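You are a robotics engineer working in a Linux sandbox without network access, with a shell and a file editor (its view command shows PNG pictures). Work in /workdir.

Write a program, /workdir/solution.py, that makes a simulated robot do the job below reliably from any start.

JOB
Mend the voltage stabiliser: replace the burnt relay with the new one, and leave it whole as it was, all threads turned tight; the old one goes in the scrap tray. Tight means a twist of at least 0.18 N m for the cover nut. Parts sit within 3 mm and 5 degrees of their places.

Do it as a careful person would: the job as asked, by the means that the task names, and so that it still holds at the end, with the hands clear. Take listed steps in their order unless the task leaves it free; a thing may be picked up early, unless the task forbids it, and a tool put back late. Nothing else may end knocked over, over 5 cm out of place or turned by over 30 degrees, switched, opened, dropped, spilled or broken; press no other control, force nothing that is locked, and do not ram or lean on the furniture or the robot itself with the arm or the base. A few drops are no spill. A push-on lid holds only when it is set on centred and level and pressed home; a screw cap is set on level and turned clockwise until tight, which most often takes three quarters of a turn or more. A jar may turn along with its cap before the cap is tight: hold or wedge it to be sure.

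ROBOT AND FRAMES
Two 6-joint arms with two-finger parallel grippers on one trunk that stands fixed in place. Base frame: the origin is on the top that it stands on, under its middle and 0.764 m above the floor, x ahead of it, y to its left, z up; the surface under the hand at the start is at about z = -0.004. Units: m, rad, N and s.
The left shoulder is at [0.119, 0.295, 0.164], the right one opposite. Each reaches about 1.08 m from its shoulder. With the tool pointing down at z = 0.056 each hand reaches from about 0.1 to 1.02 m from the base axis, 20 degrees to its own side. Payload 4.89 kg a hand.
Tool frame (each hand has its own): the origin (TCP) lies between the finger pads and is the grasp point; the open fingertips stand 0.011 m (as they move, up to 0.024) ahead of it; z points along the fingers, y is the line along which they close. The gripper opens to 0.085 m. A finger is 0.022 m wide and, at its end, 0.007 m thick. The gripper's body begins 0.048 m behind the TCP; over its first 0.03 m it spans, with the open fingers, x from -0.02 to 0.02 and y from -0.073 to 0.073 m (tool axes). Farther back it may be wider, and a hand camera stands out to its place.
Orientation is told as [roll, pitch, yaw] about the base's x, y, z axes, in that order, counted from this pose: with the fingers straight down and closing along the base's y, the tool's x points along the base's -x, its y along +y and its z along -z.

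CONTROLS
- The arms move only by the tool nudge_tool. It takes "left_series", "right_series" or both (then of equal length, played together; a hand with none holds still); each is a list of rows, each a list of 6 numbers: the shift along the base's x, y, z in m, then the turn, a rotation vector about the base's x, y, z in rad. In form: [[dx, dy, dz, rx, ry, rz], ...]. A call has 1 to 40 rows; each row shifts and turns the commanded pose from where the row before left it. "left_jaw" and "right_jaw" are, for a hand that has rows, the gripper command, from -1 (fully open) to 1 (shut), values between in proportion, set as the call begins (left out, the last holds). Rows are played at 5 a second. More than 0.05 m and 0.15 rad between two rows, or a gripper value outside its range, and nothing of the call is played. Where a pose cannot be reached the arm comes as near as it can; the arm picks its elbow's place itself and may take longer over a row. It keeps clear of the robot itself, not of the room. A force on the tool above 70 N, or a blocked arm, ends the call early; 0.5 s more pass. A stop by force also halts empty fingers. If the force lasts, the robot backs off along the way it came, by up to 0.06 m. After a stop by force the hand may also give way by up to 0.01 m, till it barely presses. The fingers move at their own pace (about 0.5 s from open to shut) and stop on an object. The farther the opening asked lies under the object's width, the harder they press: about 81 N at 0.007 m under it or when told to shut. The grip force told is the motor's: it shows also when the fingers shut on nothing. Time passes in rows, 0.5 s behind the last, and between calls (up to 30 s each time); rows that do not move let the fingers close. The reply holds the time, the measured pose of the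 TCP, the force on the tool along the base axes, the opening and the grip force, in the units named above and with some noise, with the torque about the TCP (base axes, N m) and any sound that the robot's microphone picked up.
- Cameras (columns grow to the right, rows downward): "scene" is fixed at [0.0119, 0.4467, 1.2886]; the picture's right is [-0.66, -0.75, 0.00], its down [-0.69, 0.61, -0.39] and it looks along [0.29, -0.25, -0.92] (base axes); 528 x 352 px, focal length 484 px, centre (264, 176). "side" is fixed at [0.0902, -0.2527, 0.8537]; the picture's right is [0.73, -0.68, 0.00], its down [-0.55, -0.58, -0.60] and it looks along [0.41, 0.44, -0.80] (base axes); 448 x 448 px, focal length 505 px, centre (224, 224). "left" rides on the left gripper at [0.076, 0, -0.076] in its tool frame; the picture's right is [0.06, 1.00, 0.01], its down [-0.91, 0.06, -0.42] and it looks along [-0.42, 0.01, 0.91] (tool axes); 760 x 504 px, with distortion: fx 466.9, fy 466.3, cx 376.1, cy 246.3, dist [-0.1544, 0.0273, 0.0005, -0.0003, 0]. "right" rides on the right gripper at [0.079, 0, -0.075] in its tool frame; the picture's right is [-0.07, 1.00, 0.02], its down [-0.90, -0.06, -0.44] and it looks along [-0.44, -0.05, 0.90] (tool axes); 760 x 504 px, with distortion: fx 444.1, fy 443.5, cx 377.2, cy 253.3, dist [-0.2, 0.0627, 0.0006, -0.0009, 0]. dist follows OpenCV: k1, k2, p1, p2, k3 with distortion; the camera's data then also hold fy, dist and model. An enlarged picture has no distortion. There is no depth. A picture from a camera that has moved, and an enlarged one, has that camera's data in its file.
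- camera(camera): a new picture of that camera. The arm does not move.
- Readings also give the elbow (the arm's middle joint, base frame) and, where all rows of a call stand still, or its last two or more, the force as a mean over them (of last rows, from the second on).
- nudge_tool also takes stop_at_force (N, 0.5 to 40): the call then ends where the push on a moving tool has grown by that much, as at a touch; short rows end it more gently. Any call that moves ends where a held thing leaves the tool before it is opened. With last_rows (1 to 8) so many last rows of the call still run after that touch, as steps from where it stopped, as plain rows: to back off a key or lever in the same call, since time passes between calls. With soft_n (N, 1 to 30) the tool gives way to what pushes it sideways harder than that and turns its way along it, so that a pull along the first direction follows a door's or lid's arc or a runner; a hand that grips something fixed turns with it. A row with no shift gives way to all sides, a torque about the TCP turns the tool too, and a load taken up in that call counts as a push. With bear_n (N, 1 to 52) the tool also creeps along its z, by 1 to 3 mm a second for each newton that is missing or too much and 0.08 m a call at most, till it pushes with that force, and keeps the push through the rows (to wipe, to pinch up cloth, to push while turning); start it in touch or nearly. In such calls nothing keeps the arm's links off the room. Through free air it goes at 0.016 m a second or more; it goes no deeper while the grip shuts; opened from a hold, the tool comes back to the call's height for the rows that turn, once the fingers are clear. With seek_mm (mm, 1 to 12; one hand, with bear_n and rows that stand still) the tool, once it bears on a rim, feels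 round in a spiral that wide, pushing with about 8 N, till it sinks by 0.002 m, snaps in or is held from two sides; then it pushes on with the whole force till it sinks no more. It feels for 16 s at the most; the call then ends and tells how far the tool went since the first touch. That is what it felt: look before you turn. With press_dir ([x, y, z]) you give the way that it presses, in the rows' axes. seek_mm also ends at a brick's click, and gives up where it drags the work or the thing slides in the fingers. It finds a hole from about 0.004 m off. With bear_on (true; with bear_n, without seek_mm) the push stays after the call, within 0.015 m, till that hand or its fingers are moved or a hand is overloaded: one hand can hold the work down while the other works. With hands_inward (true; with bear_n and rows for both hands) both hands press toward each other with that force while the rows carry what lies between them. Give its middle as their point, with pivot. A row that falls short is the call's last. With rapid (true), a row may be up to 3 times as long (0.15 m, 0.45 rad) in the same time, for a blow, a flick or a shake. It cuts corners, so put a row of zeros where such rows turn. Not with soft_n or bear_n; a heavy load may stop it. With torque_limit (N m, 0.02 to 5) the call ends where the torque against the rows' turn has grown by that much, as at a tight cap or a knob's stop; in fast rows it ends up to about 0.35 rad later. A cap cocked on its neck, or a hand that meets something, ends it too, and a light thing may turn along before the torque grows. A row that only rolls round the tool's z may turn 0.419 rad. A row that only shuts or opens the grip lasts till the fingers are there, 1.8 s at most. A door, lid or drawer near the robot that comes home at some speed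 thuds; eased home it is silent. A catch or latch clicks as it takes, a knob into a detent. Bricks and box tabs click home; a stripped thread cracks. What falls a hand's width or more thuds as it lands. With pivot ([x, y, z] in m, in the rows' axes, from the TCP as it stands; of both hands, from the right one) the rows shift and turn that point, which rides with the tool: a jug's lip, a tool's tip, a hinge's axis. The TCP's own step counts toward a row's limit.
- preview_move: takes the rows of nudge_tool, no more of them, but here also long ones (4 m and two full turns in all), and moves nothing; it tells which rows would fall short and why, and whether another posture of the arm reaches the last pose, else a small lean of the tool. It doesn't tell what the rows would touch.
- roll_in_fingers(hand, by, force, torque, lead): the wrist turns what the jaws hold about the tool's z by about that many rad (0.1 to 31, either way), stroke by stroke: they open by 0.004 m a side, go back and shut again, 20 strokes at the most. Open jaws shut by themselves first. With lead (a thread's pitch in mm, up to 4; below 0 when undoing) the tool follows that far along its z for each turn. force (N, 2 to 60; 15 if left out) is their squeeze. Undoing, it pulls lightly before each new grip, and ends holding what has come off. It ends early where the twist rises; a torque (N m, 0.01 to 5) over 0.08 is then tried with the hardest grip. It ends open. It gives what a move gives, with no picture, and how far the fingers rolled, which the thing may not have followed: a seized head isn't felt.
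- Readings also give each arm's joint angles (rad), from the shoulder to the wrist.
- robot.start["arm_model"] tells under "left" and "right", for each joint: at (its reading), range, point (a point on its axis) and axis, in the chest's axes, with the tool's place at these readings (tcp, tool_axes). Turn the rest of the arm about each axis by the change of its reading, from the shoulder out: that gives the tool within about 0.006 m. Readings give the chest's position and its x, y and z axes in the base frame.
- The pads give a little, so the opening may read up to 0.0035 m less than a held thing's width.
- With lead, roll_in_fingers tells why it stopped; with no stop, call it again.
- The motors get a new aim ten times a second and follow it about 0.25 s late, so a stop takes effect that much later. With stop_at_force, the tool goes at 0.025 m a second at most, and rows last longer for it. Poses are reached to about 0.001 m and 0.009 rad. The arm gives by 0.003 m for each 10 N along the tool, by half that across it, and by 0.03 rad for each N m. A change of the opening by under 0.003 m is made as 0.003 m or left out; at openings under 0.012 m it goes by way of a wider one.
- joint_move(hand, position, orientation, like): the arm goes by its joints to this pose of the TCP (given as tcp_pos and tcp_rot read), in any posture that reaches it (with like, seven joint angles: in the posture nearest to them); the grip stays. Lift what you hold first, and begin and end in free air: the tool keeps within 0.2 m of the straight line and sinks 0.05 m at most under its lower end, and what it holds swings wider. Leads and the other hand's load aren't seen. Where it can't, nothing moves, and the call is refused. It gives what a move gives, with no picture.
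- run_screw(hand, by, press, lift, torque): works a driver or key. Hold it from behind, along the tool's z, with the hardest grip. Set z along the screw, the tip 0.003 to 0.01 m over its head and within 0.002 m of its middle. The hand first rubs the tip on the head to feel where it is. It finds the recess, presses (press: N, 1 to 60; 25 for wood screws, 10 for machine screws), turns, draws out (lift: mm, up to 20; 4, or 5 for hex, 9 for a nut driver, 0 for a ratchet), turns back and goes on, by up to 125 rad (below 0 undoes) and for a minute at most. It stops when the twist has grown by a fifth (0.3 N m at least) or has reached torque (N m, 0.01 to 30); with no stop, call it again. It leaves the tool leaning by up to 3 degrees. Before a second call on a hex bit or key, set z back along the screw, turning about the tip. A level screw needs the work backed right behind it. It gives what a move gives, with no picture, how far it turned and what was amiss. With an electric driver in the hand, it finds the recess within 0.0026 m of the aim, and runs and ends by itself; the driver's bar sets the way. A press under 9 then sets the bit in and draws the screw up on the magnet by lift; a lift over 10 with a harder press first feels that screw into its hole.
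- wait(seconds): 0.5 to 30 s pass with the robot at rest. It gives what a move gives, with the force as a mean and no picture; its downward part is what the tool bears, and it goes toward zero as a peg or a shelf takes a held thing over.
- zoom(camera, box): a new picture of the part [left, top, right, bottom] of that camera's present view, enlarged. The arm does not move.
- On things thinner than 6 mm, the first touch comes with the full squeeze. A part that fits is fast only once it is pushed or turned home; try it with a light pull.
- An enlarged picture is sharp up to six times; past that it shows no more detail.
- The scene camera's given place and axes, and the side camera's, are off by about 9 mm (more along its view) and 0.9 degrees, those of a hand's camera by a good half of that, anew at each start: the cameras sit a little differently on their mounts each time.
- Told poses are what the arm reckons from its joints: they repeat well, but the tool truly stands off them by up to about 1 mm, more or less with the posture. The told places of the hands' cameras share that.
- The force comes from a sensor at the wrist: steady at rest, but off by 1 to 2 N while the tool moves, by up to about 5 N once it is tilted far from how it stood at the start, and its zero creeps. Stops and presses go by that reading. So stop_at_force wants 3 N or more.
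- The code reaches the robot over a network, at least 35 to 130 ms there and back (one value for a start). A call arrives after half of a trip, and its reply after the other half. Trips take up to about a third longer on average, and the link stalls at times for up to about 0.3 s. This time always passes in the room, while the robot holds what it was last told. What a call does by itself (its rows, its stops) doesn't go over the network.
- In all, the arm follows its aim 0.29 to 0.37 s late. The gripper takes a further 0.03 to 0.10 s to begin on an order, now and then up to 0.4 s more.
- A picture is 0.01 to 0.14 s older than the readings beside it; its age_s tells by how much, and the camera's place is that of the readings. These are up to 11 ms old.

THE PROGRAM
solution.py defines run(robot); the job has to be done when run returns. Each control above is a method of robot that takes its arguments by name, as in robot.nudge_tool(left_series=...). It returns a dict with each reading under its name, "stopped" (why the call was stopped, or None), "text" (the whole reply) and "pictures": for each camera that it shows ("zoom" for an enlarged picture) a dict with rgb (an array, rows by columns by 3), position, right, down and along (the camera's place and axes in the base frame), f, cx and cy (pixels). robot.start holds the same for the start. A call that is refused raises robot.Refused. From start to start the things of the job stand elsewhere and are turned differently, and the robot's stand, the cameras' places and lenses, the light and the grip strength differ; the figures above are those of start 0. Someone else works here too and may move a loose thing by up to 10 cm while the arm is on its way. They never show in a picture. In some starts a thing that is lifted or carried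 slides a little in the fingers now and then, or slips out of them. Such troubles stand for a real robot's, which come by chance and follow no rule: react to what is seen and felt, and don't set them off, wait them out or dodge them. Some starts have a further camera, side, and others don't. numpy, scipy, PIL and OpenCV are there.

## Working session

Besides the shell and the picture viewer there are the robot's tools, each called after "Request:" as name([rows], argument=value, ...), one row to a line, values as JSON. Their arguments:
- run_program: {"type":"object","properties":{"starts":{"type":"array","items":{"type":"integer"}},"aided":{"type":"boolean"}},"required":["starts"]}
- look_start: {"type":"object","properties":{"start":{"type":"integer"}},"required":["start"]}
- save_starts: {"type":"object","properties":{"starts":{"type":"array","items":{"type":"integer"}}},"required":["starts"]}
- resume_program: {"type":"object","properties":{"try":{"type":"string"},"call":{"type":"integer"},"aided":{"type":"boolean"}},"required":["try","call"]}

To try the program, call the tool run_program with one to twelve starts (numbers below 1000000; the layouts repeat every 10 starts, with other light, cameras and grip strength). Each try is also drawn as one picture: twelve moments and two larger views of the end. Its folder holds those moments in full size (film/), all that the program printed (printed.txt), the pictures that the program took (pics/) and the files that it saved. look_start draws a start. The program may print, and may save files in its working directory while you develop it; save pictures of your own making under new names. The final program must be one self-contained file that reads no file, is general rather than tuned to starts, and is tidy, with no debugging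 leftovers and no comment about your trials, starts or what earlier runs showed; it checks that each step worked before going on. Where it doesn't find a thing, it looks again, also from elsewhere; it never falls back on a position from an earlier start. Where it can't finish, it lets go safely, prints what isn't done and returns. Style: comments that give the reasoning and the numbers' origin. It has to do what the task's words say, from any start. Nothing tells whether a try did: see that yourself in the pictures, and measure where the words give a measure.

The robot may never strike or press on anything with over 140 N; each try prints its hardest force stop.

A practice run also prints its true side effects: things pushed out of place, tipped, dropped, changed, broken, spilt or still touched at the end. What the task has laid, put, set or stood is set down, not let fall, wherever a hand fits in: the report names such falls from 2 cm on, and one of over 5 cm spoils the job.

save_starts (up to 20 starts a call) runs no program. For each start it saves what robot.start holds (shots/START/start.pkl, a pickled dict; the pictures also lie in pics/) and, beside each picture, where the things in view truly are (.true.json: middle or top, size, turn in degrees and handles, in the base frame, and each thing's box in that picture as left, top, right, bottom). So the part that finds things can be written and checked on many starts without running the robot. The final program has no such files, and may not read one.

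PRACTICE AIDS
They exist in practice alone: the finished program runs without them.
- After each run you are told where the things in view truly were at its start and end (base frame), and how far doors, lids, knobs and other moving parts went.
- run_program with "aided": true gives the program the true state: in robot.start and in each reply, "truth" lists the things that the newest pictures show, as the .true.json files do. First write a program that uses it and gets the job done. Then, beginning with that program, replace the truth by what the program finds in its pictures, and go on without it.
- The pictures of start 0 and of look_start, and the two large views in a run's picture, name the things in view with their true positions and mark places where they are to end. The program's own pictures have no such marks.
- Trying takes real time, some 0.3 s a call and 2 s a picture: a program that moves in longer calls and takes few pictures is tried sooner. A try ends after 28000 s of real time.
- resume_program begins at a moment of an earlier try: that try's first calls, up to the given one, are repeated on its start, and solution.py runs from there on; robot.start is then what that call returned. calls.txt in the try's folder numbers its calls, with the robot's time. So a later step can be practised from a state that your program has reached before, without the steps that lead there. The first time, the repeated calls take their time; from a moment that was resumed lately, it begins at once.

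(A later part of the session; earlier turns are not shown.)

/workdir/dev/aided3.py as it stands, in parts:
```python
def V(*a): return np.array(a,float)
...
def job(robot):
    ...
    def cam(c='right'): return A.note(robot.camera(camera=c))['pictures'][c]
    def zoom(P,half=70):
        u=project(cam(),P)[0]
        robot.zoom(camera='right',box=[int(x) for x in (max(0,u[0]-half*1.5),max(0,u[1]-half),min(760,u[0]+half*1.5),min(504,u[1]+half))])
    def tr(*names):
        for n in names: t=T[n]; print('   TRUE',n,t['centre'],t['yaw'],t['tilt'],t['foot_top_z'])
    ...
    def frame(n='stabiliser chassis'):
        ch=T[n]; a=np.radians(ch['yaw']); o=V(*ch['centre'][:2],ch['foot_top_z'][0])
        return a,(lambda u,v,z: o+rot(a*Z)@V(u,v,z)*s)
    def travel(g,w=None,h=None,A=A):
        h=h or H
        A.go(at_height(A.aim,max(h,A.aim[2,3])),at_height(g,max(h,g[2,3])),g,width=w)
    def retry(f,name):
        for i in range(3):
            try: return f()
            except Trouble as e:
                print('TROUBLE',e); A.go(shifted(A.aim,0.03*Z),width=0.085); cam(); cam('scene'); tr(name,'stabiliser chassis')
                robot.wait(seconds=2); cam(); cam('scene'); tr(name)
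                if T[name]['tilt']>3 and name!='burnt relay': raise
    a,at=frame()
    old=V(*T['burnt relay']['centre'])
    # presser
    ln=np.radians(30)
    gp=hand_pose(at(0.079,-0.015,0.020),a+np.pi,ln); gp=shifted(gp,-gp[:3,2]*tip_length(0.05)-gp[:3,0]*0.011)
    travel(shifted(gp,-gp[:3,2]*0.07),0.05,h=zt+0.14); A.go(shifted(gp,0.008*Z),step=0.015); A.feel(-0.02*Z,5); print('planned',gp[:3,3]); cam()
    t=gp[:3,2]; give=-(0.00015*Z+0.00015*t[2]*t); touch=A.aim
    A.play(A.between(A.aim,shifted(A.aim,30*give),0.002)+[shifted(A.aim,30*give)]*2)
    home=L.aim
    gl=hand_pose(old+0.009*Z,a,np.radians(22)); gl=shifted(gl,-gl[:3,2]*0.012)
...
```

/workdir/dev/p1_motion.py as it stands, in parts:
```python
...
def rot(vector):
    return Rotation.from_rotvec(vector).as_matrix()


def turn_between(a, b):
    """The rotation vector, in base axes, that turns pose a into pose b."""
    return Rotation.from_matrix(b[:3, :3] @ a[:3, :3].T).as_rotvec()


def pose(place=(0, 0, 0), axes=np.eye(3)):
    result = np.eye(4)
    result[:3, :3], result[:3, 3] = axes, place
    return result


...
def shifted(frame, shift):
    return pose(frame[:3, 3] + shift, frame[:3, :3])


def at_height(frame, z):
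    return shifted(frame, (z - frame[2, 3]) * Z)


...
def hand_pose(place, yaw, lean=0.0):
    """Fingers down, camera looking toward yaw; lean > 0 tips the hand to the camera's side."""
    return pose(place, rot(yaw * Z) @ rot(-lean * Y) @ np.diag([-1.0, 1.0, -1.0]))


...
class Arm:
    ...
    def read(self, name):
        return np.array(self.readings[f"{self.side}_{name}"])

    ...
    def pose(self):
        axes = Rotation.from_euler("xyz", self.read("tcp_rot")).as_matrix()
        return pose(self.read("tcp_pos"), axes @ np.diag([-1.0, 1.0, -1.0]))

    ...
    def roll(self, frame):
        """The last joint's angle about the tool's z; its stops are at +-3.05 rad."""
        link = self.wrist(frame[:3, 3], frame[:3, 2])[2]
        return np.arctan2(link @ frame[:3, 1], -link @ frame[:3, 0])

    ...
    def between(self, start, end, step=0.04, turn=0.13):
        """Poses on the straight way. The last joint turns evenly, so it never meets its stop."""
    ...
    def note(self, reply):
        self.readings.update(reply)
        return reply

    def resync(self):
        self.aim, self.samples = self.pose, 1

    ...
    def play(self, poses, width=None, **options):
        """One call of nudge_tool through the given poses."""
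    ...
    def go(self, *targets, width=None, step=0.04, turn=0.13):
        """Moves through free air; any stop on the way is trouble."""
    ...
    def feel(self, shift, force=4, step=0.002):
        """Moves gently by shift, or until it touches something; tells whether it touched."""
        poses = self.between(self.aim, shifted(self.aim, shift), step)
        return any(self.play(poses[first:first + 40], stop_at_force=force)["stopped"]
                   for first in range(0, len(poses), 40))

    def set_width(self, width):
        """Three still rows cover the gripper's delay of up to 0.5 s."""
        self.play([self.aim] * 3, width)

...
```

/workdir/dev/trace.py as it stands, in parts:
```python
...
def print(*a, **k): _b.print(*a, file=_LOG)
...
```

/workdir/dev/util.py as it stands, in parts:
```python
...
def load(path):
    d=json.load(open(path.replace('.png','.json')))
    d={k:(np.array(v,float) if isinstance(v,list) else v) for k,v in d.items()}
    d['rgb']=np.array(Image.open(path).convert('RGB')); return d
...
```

View /workdir/tmp/m.png

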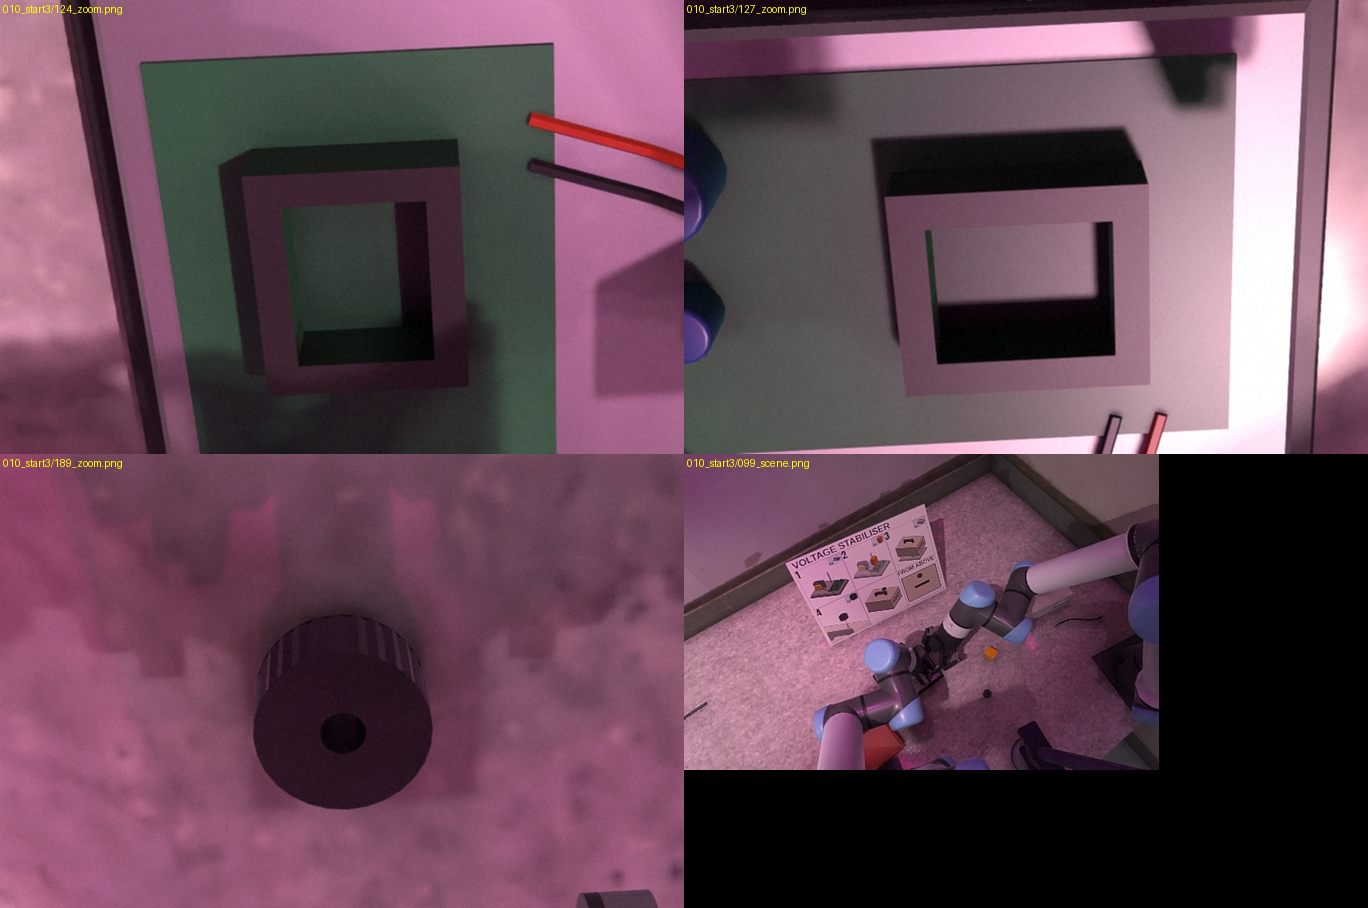

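```bash
cd /workdir && grep -n "" runs/010_start3/calls.txt | awk -F: '{print $2}' | awk '$2>243 && $2<253' ; head -3 runs/010_start3/calls.txt
python3 - <<'E'
s=open('/workdir/dev/aided3.py').read()
head=s[:s.index("    old=V(*T['burnt relay']")]
open('/workdir/dev/aidhead.py','w').write(head)
E
cat > dev/exp4.py <<'E'
    def probe(name,g,offs,up,down,f=4):
        for o in offs:
            gg=pose(g[:3,3]+rot(a*Z)@V(o[0],o[1],0)/1000,rot(np.radians(o[2])*Z)@g[:3,:3])
            A.go(shifted(gg,up*Z),step=0.01); A.feel(-(up+down)*Z,f)
            e=rot(-a*Z)@(A.pose[:3,3]-g[:3,3])*1000
            print('RES',name,o,e.round(1),np.degrees(turn_between(g,A.pose)).round(1),(rot(-a*Z)@A.read('force')).round(1))
            if len(o)>3:
                r=A.play([A.aim]*3,bear_n=o[3],seek_mm=4); e=rot(-a*Z)@(A.pose[:3,3]-g[:3,3])*1000
                print('RES seek',e.round(1),A.read('force'),r['clock'],r['stopped'],[l for l in r['text'].split('\n') if not l.startswith(('left_','right_','chest','clock'))])
                A.play([A.aim]*3); print('RES after',(rot(-a*Z)@(A.pose[:3,3]-g[:3,3])*1000).round(1),A.read('force'))
                A.play([shifted(A.aim,0.02*Z)]*3); print('RES +20',(rot(-a*Z)@(A.pose[:3,3]-g[:3,3])*1000).round(1),A.read('force')); A.resync()
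            A.go(at_height(A.aim,g[2,3]+up),step=0.01)
    def insert():
        n=T['new relay']; yw=(np.radians(n['yaw'])+0.3)%np.pi-0.3+np.pi
        travel(hand_pose(V(*n['centre'])+0.1*Z,yw),0.06); cam(); n=T['new relay']; tr('new relay')
        g=hand_pose(V(*n['centre'])+0.02*Z,yw); travel(g,h=zt+0.1); A.set_width(0); cam()
        a,at=frame(); g=hand_pose(at(0.0437,-0.015,0.044)+0.02*Z,a+np.pi)
        travel(shifted(g,0.02*Z),h=zt+0.16); zoom(g[:3,3]-0.02*Z,110); tr('new relay')
        probe('relay',g,[(0,0,0),(1,0,0),(2,0,0),(3,0,0),(-1,0,0),(-2,0,0),(-3,0,0),(0,1,0),(0,2,0),(0,3,0),(0,-1,0),(0,-2,0),(0,-3,0),(0,0,3),(0,0,6),(0,0,10),(2.5,2,0,8)],0.016,-0.004)
        A.go(shifted(g,0.016*Z)); A.feel(-0.025*Z,4)
        A.play(A.between(A.aim,shifted(g,-0.008*Z),0.001)+[shifted(g,-0.008*Z)]*2); cam(); tr('new relay')
        A.play(A.between(A.aim,shifted(g,0.002*Z),0.002)+[shifted(g,0.002*Z)]*2)
        A.set_width(0.05); A.go(at_height(A.aim,H)); cam(); tr('new relay','stabiliser chassis')
    retry(insert,'new relay')
    def cover_on():
        a,at=frame('stabiliser cover'); travel(hand_pose(at(0,-0.006,0.165),a+np.pi),0.045); cam()
        a,at=frame('stabiliser cover'); g=hand_pose(at(0,-0.006,0.0735)+0.028*Z,a+np.pi); travel(g); A.set_width(0); cam(); tr('stabiliser cover')
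        A.go(at_height(g,zt+0.205),step=0.015)
        a,at=frame(); g=hand_pose(at(0,-0.006,0.08)+0.028*Z,a+np.pi)
        A.go(at_height(g,zt+0.205)); A.go(shifted(g,0.025*Z),step=0.015); cam(); tr('stabiliser cover')
        probe('cover',g,[(0,0,0),(1,0,0),(2,0,0),(3,0,0),(-1,0,0),(-2,0,0),(-3,0,0),(0,1,0),(0,2,0),(0,3,0),(0,-1,0),(0,-2,0),(0,-3,0),(0,0,1),(0,0,2),(0,0,3),(0,0,-1),(0,0,-2),(2.5,2,0,8)],0.022,0.002,5)
        A.go(shifted(g,0.022*Z)); A.feel(-0.035*Z,8)
        A.set_width(0.04); A.resync(); A.go(at_height(A.aim,H)); cam(); tr('stabiliser cover','stabiliser chassis')
    retry(cover_on,'stabiliser cover')
    def nut_on():
        n=T['cover nut']; travel(hand_pose(V(*n['centre'])+0.08*Z,1.57),0.045); cam(); n=T['cover nut']; tr('cover nut')
        travel(hand_pose((*n['centre'][:2],n['foot_top_z'][0]+0.027),1.57),0.045,h=0.06); A.set_width(0); cam()
        a,at=frame(); g=hand_pose(at(0,0.0405,0.092)+0.027*Z,a+np.pi/2); travel(shifted(g,0.01*Z),h=zt+0.15); zoom(g[:3,3]-0.02*Z,110); tr('cover nut')
        probe('nut',g,[(3,0,0),(2,0,0),(1,0,0),(-3,0,0),(-2,0,0),(-1,0,0),(0,3,0),(0,2,0),(0,1,0),(0,-3,0),(0,-2,0),(0,-1,0),(2.5,2,0,8),(0,0,0)],0.006,0.009)
    retry(nut_on,'cover nut')
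E
cat dev/p1_motion.py dev/trace.py dev/aidhead.py dev/exp4.py > solution.py
```

```text
102 243.6 s nudge_tool
103 243.6 s camera
104 243.6 s zoom
105 246.3 s nudge_tool
106 246.4 s camera
107 247.9 s nudge_tool
108 249.6 s nudge_tool
109 249.6 s camera
110 252.5 s nudge_tool
111 252.6 s camera
1 1.1 s nudge_tool
2 4.4 s nudge_tool
3 4.4 s camera
```

Request:
resume_program(try="010_start3", call=104, aided=true)

```text
start 3: the program ran to its end; ended at 527 s after 198 calls; force stops 0; side effects: st nut is still touched; picture: runs/011_start3/film.png
truly, at the start (base frame, m): stabiliser chassis middle [0.35, 0.203, 0.041], turned -79.0 degrees; stabiliser cover middle [0.35, 0.203, 0.051], turned -79.0 degrees; new relay middle [0.297, -0.048, 0.01], turned -88.0 degrees; cover nut middle [0.389, 0.21, 0.083], turned -79.0 degrees; scrap top [0.208, 0.375, 0.001], turned -76.0 degrees; scrap tray middle [0.208, 0.375, 0.012], turned -76.0 degrees; white lamp wire middle [0.64, 0.889, 0.207]
truly, at the end (base frame, m): stabiliser chassis middle [0.354, 0.2, 0.041], turned -80.0 degrees; stabiliser cover middle [0.354, 0.199, 0.051], turned -80.0 degrees; new relay middle [0.348, 0.156, 0.04], turned 100.0 degrees; cover nut middle [0.389, 0.208, 0.1], turned 86.0 degrees; burnt relay middle [0.206, 0.375, 0.022], turned 163.0 degrees; scrap top [0.208, 0.375, 0.001], turned -76.0 degrees; stabiliser leaflet middle [0.651, 0.175, 0.129], turned -87.0 degrees; scrap tray middle [0.208, 0.375, 0.012], turned -76.0 degrees; white lamp wire middle [0.64, 0.889, 0.207]
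```

```bash
cd /workdir && tail -5 runs/011_start3/printed.txt; grep -E "RES|TRUE|heard|TROUBLE" runs/011_start3/trace.txt | cut -c1-420
```

```text
   TRUE new relay [0.297, -0.046, 0.018] -57.0 0 [-0.004, 0.039]
   TRUE new relay [0.343, 0.159, 0.059] 101.0 0 [0.037, 0.08]
RES relay (0, 0, 0) [-0.8 -0.5  9.5] [ 0.1  0.  -0.2] [ 0.5  0.6 -1.9]
RES relay (1, 0, 0) [ 0.  -0.2  8. ] [-0.3  0.2  0.3] [-0.2  0.6 -1.1]
RES relay (2, 0, 0) [1.9 0.1 7.9] [ 0.3  0.1 -0.2] [-0.4  0.3 -1.7]
RES relay (3, 0, 0) [3.2 0.2 7.8] [ 0.1 -0.4 -0.2] [-0.1  1.  -2.5]
RES relay (-1, 0, 0) [-1.2 -0.2 11.2] [-0.   0.1  0.2] [0.2 0.5 0.8]
RES relay (-2, 0, 0) [-1.9  0.1 11.1] [-0.   0.1  0.2] [0.1 0.1 0.5]
RES relay (-3, 0, 0) [-3.5  0.1 11.2] [-0.   0.1 -0.3] [0.5 0.3 0.3]
RES relay (0, 1, 0) [-0.2  1.2 11.3] [-0.2 -0.3  0.2] [0.6 0.4 0.6]
RES relay (0, 2, 0) [ 0.2  2.6 11. ] [ 0.4 -0.1  0.2] [0.3 0.4 0.2]
RES relay (0, 3, 0) [-0.   2.6 11.2] [-0.1  0.1 -0.3] [0.7 0.3 0.4]
RES relay (0, -1, 0) [-0.4 -0.8 10.9] [-0.1  0.1  0.2] [ 0.7 -0.   1.1]
RES relay (0, -2, 0) [-0.1 -2.1 11.2] [ 0.4 -0.  -0.3] [0.7 0.5 1.2]
RES relay (0, -3, 0) [ 0.4 -2.7 11.2] [-0.4 -0.2  0.2] [0.2 0.5 0.7]
RES relay (0, 0, 3) [-0.2  0.5 11.2] [-0.   0.2  2.8] [0.5 0.4 0.3]
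RES relay (0, 0, 6) [-0.6  0.3 11.1] [0.3 0.1 6.2] [0.2 1.1 0.6]
RES relay (0, 0, 10) [ 0.1 -0.4 11.4] [ 0.  -0.3  9.8] [0.  0.7 0.9]
RES relay (2.5, 2, 0, 8) [2.6 1.9 9. ] [-0.2  0.2  0.3] [ 0.7  0.4 -1.5]
RES seek [1.5 1.5 2.1] [-3.2 -3.   8.8] 334.0 None ["right joints allow a turn about the tool's z of: [3.84, -2.094]", 'the right tool went since the first touch: [-0.0007, 0.0007, -0.0046]']
RES after [1.5 1.5 2.1] [-3.5 -2.9  8.7]
RES +20 [ 2.4  1.8 15.8] [-0.1 -0.6 -8.7]
#66 t345 nudge r [0.3441, 0.1583, 0.061] [-0.007, -0.002, 1.765] F [0.5, -2.9, 16.0] T [-0.06, 0.06, 0.03] w 0.032 49.5  heard: snap
   TRUE new relay [0.344, 0.159, 0.041] 101.0 0 [0.019, 0.062]
   TRUE new relay [0.343, 0.158, 0.041] 101.0 0 [0.019, 0.062]
   TRUE stabiliser chassis [0.349, 0.202, 0.041] -80.0 0 [-0.004, 0.086]
   TRUE stabiliser cover [0.405, -0.281, 0.045] -90.0 0 [-0.004, 0.093]
   TRUE stabiliser cover [0.349, 0.203, 0.076] -80.0 0 [0.027, 0.124]
RES cover (0, 0, 0) [-0.1  0.3  0.7] [ 0.2 -0.1 -0.1] [ 0.6 -0.2 -4.9]
RES cover (1, 0, 0) [0.2 0.2 0.9] [ 0.1  0.1 -0.1] [ 0.6  0.9 -4.5]
RES cover (2, 0, 0) [ 2.2 -0.2  0.8] [-0.1 -0.1  0.1] [ 0.5 -0.2 -4.9]
RES cover (3, 0, 0) [ 3.2 -0.3  0.5] [0.2 0.  0.1] [ 0.1  0.2 -3.2]
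RES cover (-1, 0, 0) [-0.5  0.7 14.7] [-0.3  0.2  0.1] [ 0.4 -0.1 -4.4]
RES cover (-2, 0, 0) [-1.9  0.  14.7] [ 0.1 -0.1  0.1] [ 0.7  0.2 -4. ]
RES cover (-3, 0, 0) [-3.5 -0.1 14.5] [ 0.  -0.1 -0.4] [ 0.8 -0.8 -4.2]
RES cover (0, 1, 0) [ 0.2  0.8 14.7] [0.  0.  0.1] [ 0.5  0.2 -3.9]
RES cover (0, 2, 0) [-0.   2.1 14.4] [ 0.  -0.3  0.1] [ 0.4  0.2 -5.2]
RES cover (0, 3, 0) [-0.3  3.  14.6] [-0.2  0.1 -0. ] [ 0.8 -0.3 -4.9]
RES cover (0, -1, 0) [ 0.  -1.3 14.4] [-0.2 -0.2 -0. ] [ 0.4  0.1 -5.2]
RES cover (0, -2, 0) [ 0.  -2.3 14.8] [ 0.1  0.3 -0. ] [ 0.7 -0.  -4.9]
RES cover (0, -3, 0) [ 0.  -2.4 14.7] [ 0.1  0.  -0. ] [ 0.4  0.6 -4.8]
RES cover (0, 0, 1) [ 0.3 -0.2 14.7] [0.1 0.1 1.1] [ 0.9  0.2 -4.4]
RES cover (0, 0, 2) [-0.6  0.1 14.5] [-0.2 -0.   1.9] [ 1.1  0.3 -4.3]
RES cover (0, 0, 3) [ 0.2 -0.6 14.2] [ 0.3 -0.6  2.9] [ 1.   0.  -4.6]
RES cover (0, 0, -1) [ 0.5 -0.   0.6] [ 0.1  0.3 -1. ] [ 1.   0.  -5.2]
RES cover (0, 0, -2) [0.2 0.2 0.8] [-0.2  0.5 -2. ] [-0.2 -0.2 -4.5]
RES cover (2.5, 2, 0, 8) [ 1.9  1.5 11.9] [ 0.   0.5 -0.1] [-0.   0.4 -5.2]
RES seek [1.7 1.8 0.4] [ 0.4 -0.7 -4.4] 449.5 stopped in row 3 (right hand): it sank and bears again, or is held from two sides; the commanded pose is now the measured one ["right joints allow a turn about the tool's z of: [3.84, -2.269]", 'the right tool went since the first touch: [-0.0002, -0.0001, -0.0111]', 'stopped in row 3 (right hand): it sank and bears again, or is held from two sides; the commanded pose is 
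RES after [1.5 1.8 0.4] [ 0.7 -0.5 -5.8]
RES +20 [ 1.5  1.4 20.6] [ 0.3 -0.8 -6.2]
   TRUE stabiliser cover [0.351, 0.2, 0.051] -80.0 0 [0.003, 0.099]
   TRUE stabiliser chassis [0.35, 0.201, 0.041] -80.0 0 [-0.004, 0.086]
   TRUE cover nut [0.2, 0.021, 0.004] 167.0 0 [-0.004, 0.012]
   TRUE cover nut [0.389, 0.208, 0.105] 86.0 1 [0.097, 0.113]
RES nut (3, 0, 0) [ 2.6  1.  -0.2] [ 0.1  0.2 -0.2] [1.1 0.6 1.2]
RES nut (2, 0, 0) [ 1.3  0.1 -1.1] [-0.1 -0.2  0.3] [-0.3  0.4  0.7]
RES nut (1, 0, 0) [ 2.1 -0.1 -5.4] [ 0.  -0.1 -0.1] [0.1 0.6 0.6]
RES nut (-3, 0, 0) [-3.6 -0.   0.1] [-0.2  0.1 -0.1] [0.9 0.5 0.8]
RES nut (-2, 0, 0) [-2.2  0.  -0.3] [ 0.3 -0.2 -0.1] [ 0.7 -0.   0.6]
RES nut (-1, 0, 0) [-0.9  0.5 -0.3] [-0.2  0.1 -0.1] [0.6 0.3 0.9]
RES nut (0, 3, 0) [-0.3  2.4 -0.2] [0.1 0.  0.3] [0.  0.6 1.4]
RES nut (0, 2, 0) [-0.   2.2 -0. ] [ 0.1  0.  -0.2] [0.7 0.6 0.8]
RES nut (0, 1, 0) [ 0.5  1.  -0.3] [ 0.1  0.  -0.2] [0.6 0.2 1.2]
RES nut (0, -3, 0) [ 0.1 -2.7 -0.1] [0.1 0.  0.3] [0.7 0.5 0.6]
RES nut (0, -2, 0) [-0.7 -2.  -0.3] [-0.3  0.1  0.3] [0.3 0.4 1. ]
RES nut (0, -1, 0) [-0.1 -1.2 -0.2] [ 0.1 -0.1 -0.2] [0.6 0.3 0.9]
RES nut (2.5, 2, 0, 8) [ 2.4  2.1 -0.3] [ 0.1 -0.1 -0.2] [ 0.4 -0.1  0.7]
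RES seek [ 1.9 -1.1 -5.7] [ 0.1 -0.2  1.3] 519.8 stopped in row 3 (right hand): it sank and bears again, or is held from two sides; the commanded pose is now the measured one ["right joints allow a turn about the tool's z of: [2.269, -3.665]", 'the right tool went since the first touch: [-0.0033, -0.0002, -0.0054]', 'stopped in row 3 (right hand): it sank and bears again, or is held from two sides; the commanded pose
RES after [ 1.9 -1.1 -5.7] [ 0.  -0.3  0.6]
RES +20 [ 2.1 -1.1 14.7] [ 0.2 -0.4  0.1]
RES nut (0, 0, 0) [-0.3  0.5 -0.1] [-0.1  0.1 -0.2] [0.6 0.2 1. ]
```

```bash
cd /workdir && awk '$2>323 && $2<328' runs/010_start3/calls.txt
cat > dev/exp5.py <<'E'
    def spin(to,w,pre,dz=0,rate=0.41,**kw):
        r0=A.roll(A.aim); n=int(np.ceil(abs(to-r0)/rate)); p=A.aim
        return A.play([A.aim]*pre+[shifted(p,dz*Z*(i+1)/n)@pose(axes=rot(Z*(to-r0)*(i+1)/n)) for i in range(n)],w,**kw)
    # fine positioning
    g=A.pose; A.set_width(0.036); A.go(shifted(g,0.02*Z)); p0=A.aim
    for ax in (X,Y):
        out=[]
        for k in list(range(1,13))+list(range(11,-1,-1)):
            A.aim=A.aim; r=A.note(robot.nudge_tool(right_series=[list(ax*0.0002*(1 if len(out)<12 else -1))+[0,0,0],[0]*6])); out.append(((A.pose[:3,3]-p0[:3,3])*1000).round(1)[:2].tolist())
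        print('RES',out)
    A.go(g)
    for k in range(8):
        spin(-2.9,0.035,1); r=spin(2.9,0.0225,3,-0.0009,torque_limit=0.12); cam(); tr('cover nut','stabiliser cover')
        if r['stopped']: break
    def regrip():
        spin(-1.0,0.035,2); A.play([A.aim]*3); A.set_width(0)
    regrip()
    for k in range(12):
        A.play([A.aim@pose(axes=rot(Z*0.05))]*4)
    cam(); tr('cover nut','stabiliser cover')
    regrip(); A.play([shifted(A.aim,-0.004*Z),shifted(A.aim,-0.008*Z)]+[shifted(A.aim,-0.010*Z)]*3)
    for k in range(14):
        A.play([A.aim@pose(axes=rot(Z*0.05))]*4)
    cam(); tr('cover nut','stabiliser cover')
E
cat dev/p1_motion.py dev/trace.py dev/aidhead.py dev/exp5.py > solution.py
cat > dev/layouts.py <<'E'
import json,glob,numpy as np,cv2
W=np.full((2*420,5*330,3),255,np.uint8)
for s in range(10):
    T={}
    for f in glob.glob(f'shots/{s}/pics/*.true.json')+glob.glob(f'shots/{s+10}/pics/*.true.json'):
        d=json.load(open(f)); d=d if isinstance(d,list) else d.get('things',d)
        for t in d: T.setdefault(t['name'],t)
    im=np.full((420,330,3),255,np.uint8); px=lambda p:(int(p[0]*330+20),int(230-p[1]*330))
    for n,t in T.items():
        if 'size' not in t or 'centre' not in t: continue
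        a=np.radians(t['yaw']); R=np.array([[np.cos(a),-np.sin(a)],[np.sin(a),np.cos(a)]])
        P=np.array([[-1,-1],[1,-1],[1,1],[-1,1]])*np.array(t['size'][:2])/2@R.T+t['centre'][:2]
        cv2.polylines(im,[np.array([px(p) for p in P])],True,(0,0,255) if 'tray' in n else (0,0,0))
    for b in ((0.06,0.42),(0.06,-0.42),(0.03,0)): cv2.circle(im,px(b),22,(200,0,0))
    cv2.putText(im,str(s),(5,15),0,0.5,0); cv2.rectangle(im,(0,0),(329,419),(150,150,150))
    W[s//5*420:s//5*420+420,s%5*330:s%5*330+330]=im
    print(s,sorted(set(T)-{'stabiliser chassis','stabiliser cover','cover nut','new relay','scrap','scrap tray','stabiliser leaflet'}))
cv2.imwrite('tmp/lay.png',W)
E
python3 dev/layouts.py
```

```text
165 323.5 s nudge_tool
166 323.6 s camera
167 326.3 s nudge_tool
168 326.3 s camera
0 ['white lamp wire']
1 ['white lamp wire']
2 ['white lamp wire']
3 ['white lamp wire']
4 ['taped tail of the lead', 'white lamp wire']
5 ['white lamp wire']
6 ['white lamp wire']
7 []
8 ['white lamp wire']
9 ['white lamp wire']
```

View /workdir/tmp/lay.png

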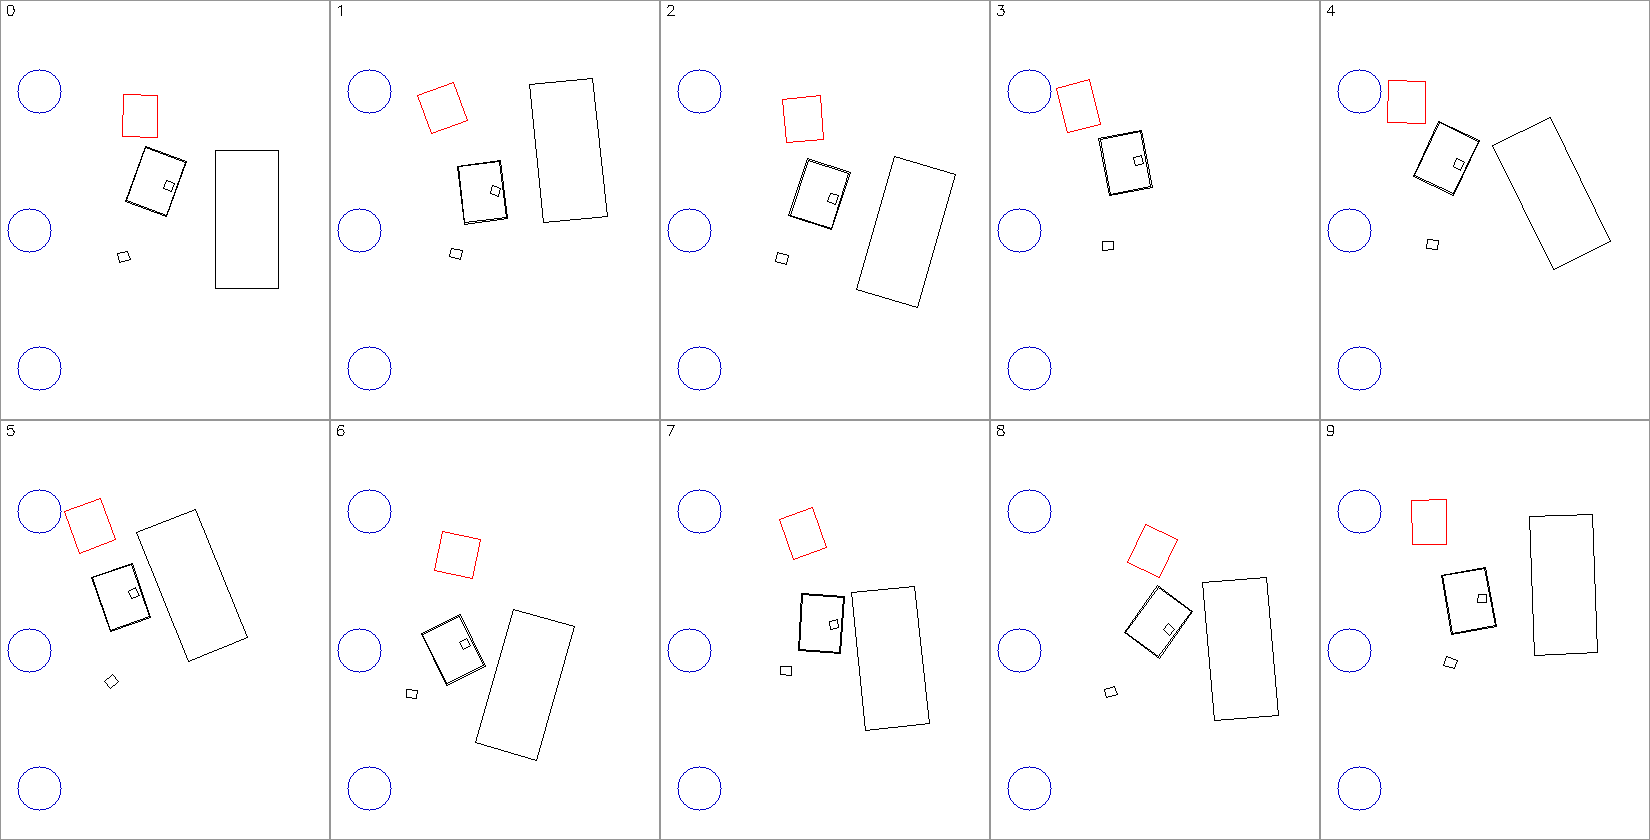

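Request:
resume_program(try="010_start3", call=168, aided=true)

```text
start 3: the program ran to its end; ended at 489 s after 108 calls; force stops 0; side effects: st nut is still touched; picture: runs/012_start3/film.png
truly, at the start (base frame, m): stabiliser chassis middle [0.35, 0.203, 0.041], turned -79.0 degrees; stabiliser cover middle [0.35, 0.203, 0.051], turned -79.0 degrees; new relay middle [0.297, -0.048, 0.01], turned -88.0 degrees; cover nut middle [0.389, 0.21, 0.083], turned -79.0 degrees; scrap top [0.208, 0.375, 0.001], turned -76.0 degrees; scrap tray middle [0.208, 0.375, 0.012], turned -76.0 degrees; white lamp wire middle [0.64, 0.889, 0.207]
truly, at the end (base frame, m): stabiliser chassis middle [0.35, 0.202, 0.041], turned -80.0 degrees; stabiliser cover middle [0.349, 0.203, 0.051], turned -80.0 degrees; new relay middle [0.344, 0.158, 0.039], turned -79.0 degrees; cover nut middle [0.389, 0.209, 0.083], turned 100.0 degrees; burnt relay middle [0.206, 0.375, 0.022], turned 163.0 degrees; scrap top [0.208, 0.375, 0.001], turned -76.0 degrees; stabiliser leaflet middle [0.651, 0.175, 0.129], turned -87.0 degrees; scrap tray middle [0.208, 0.375, 0.012], turned -76.0 degrees; white lamp wire middle [0.64, 0.889, 0.207]
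```

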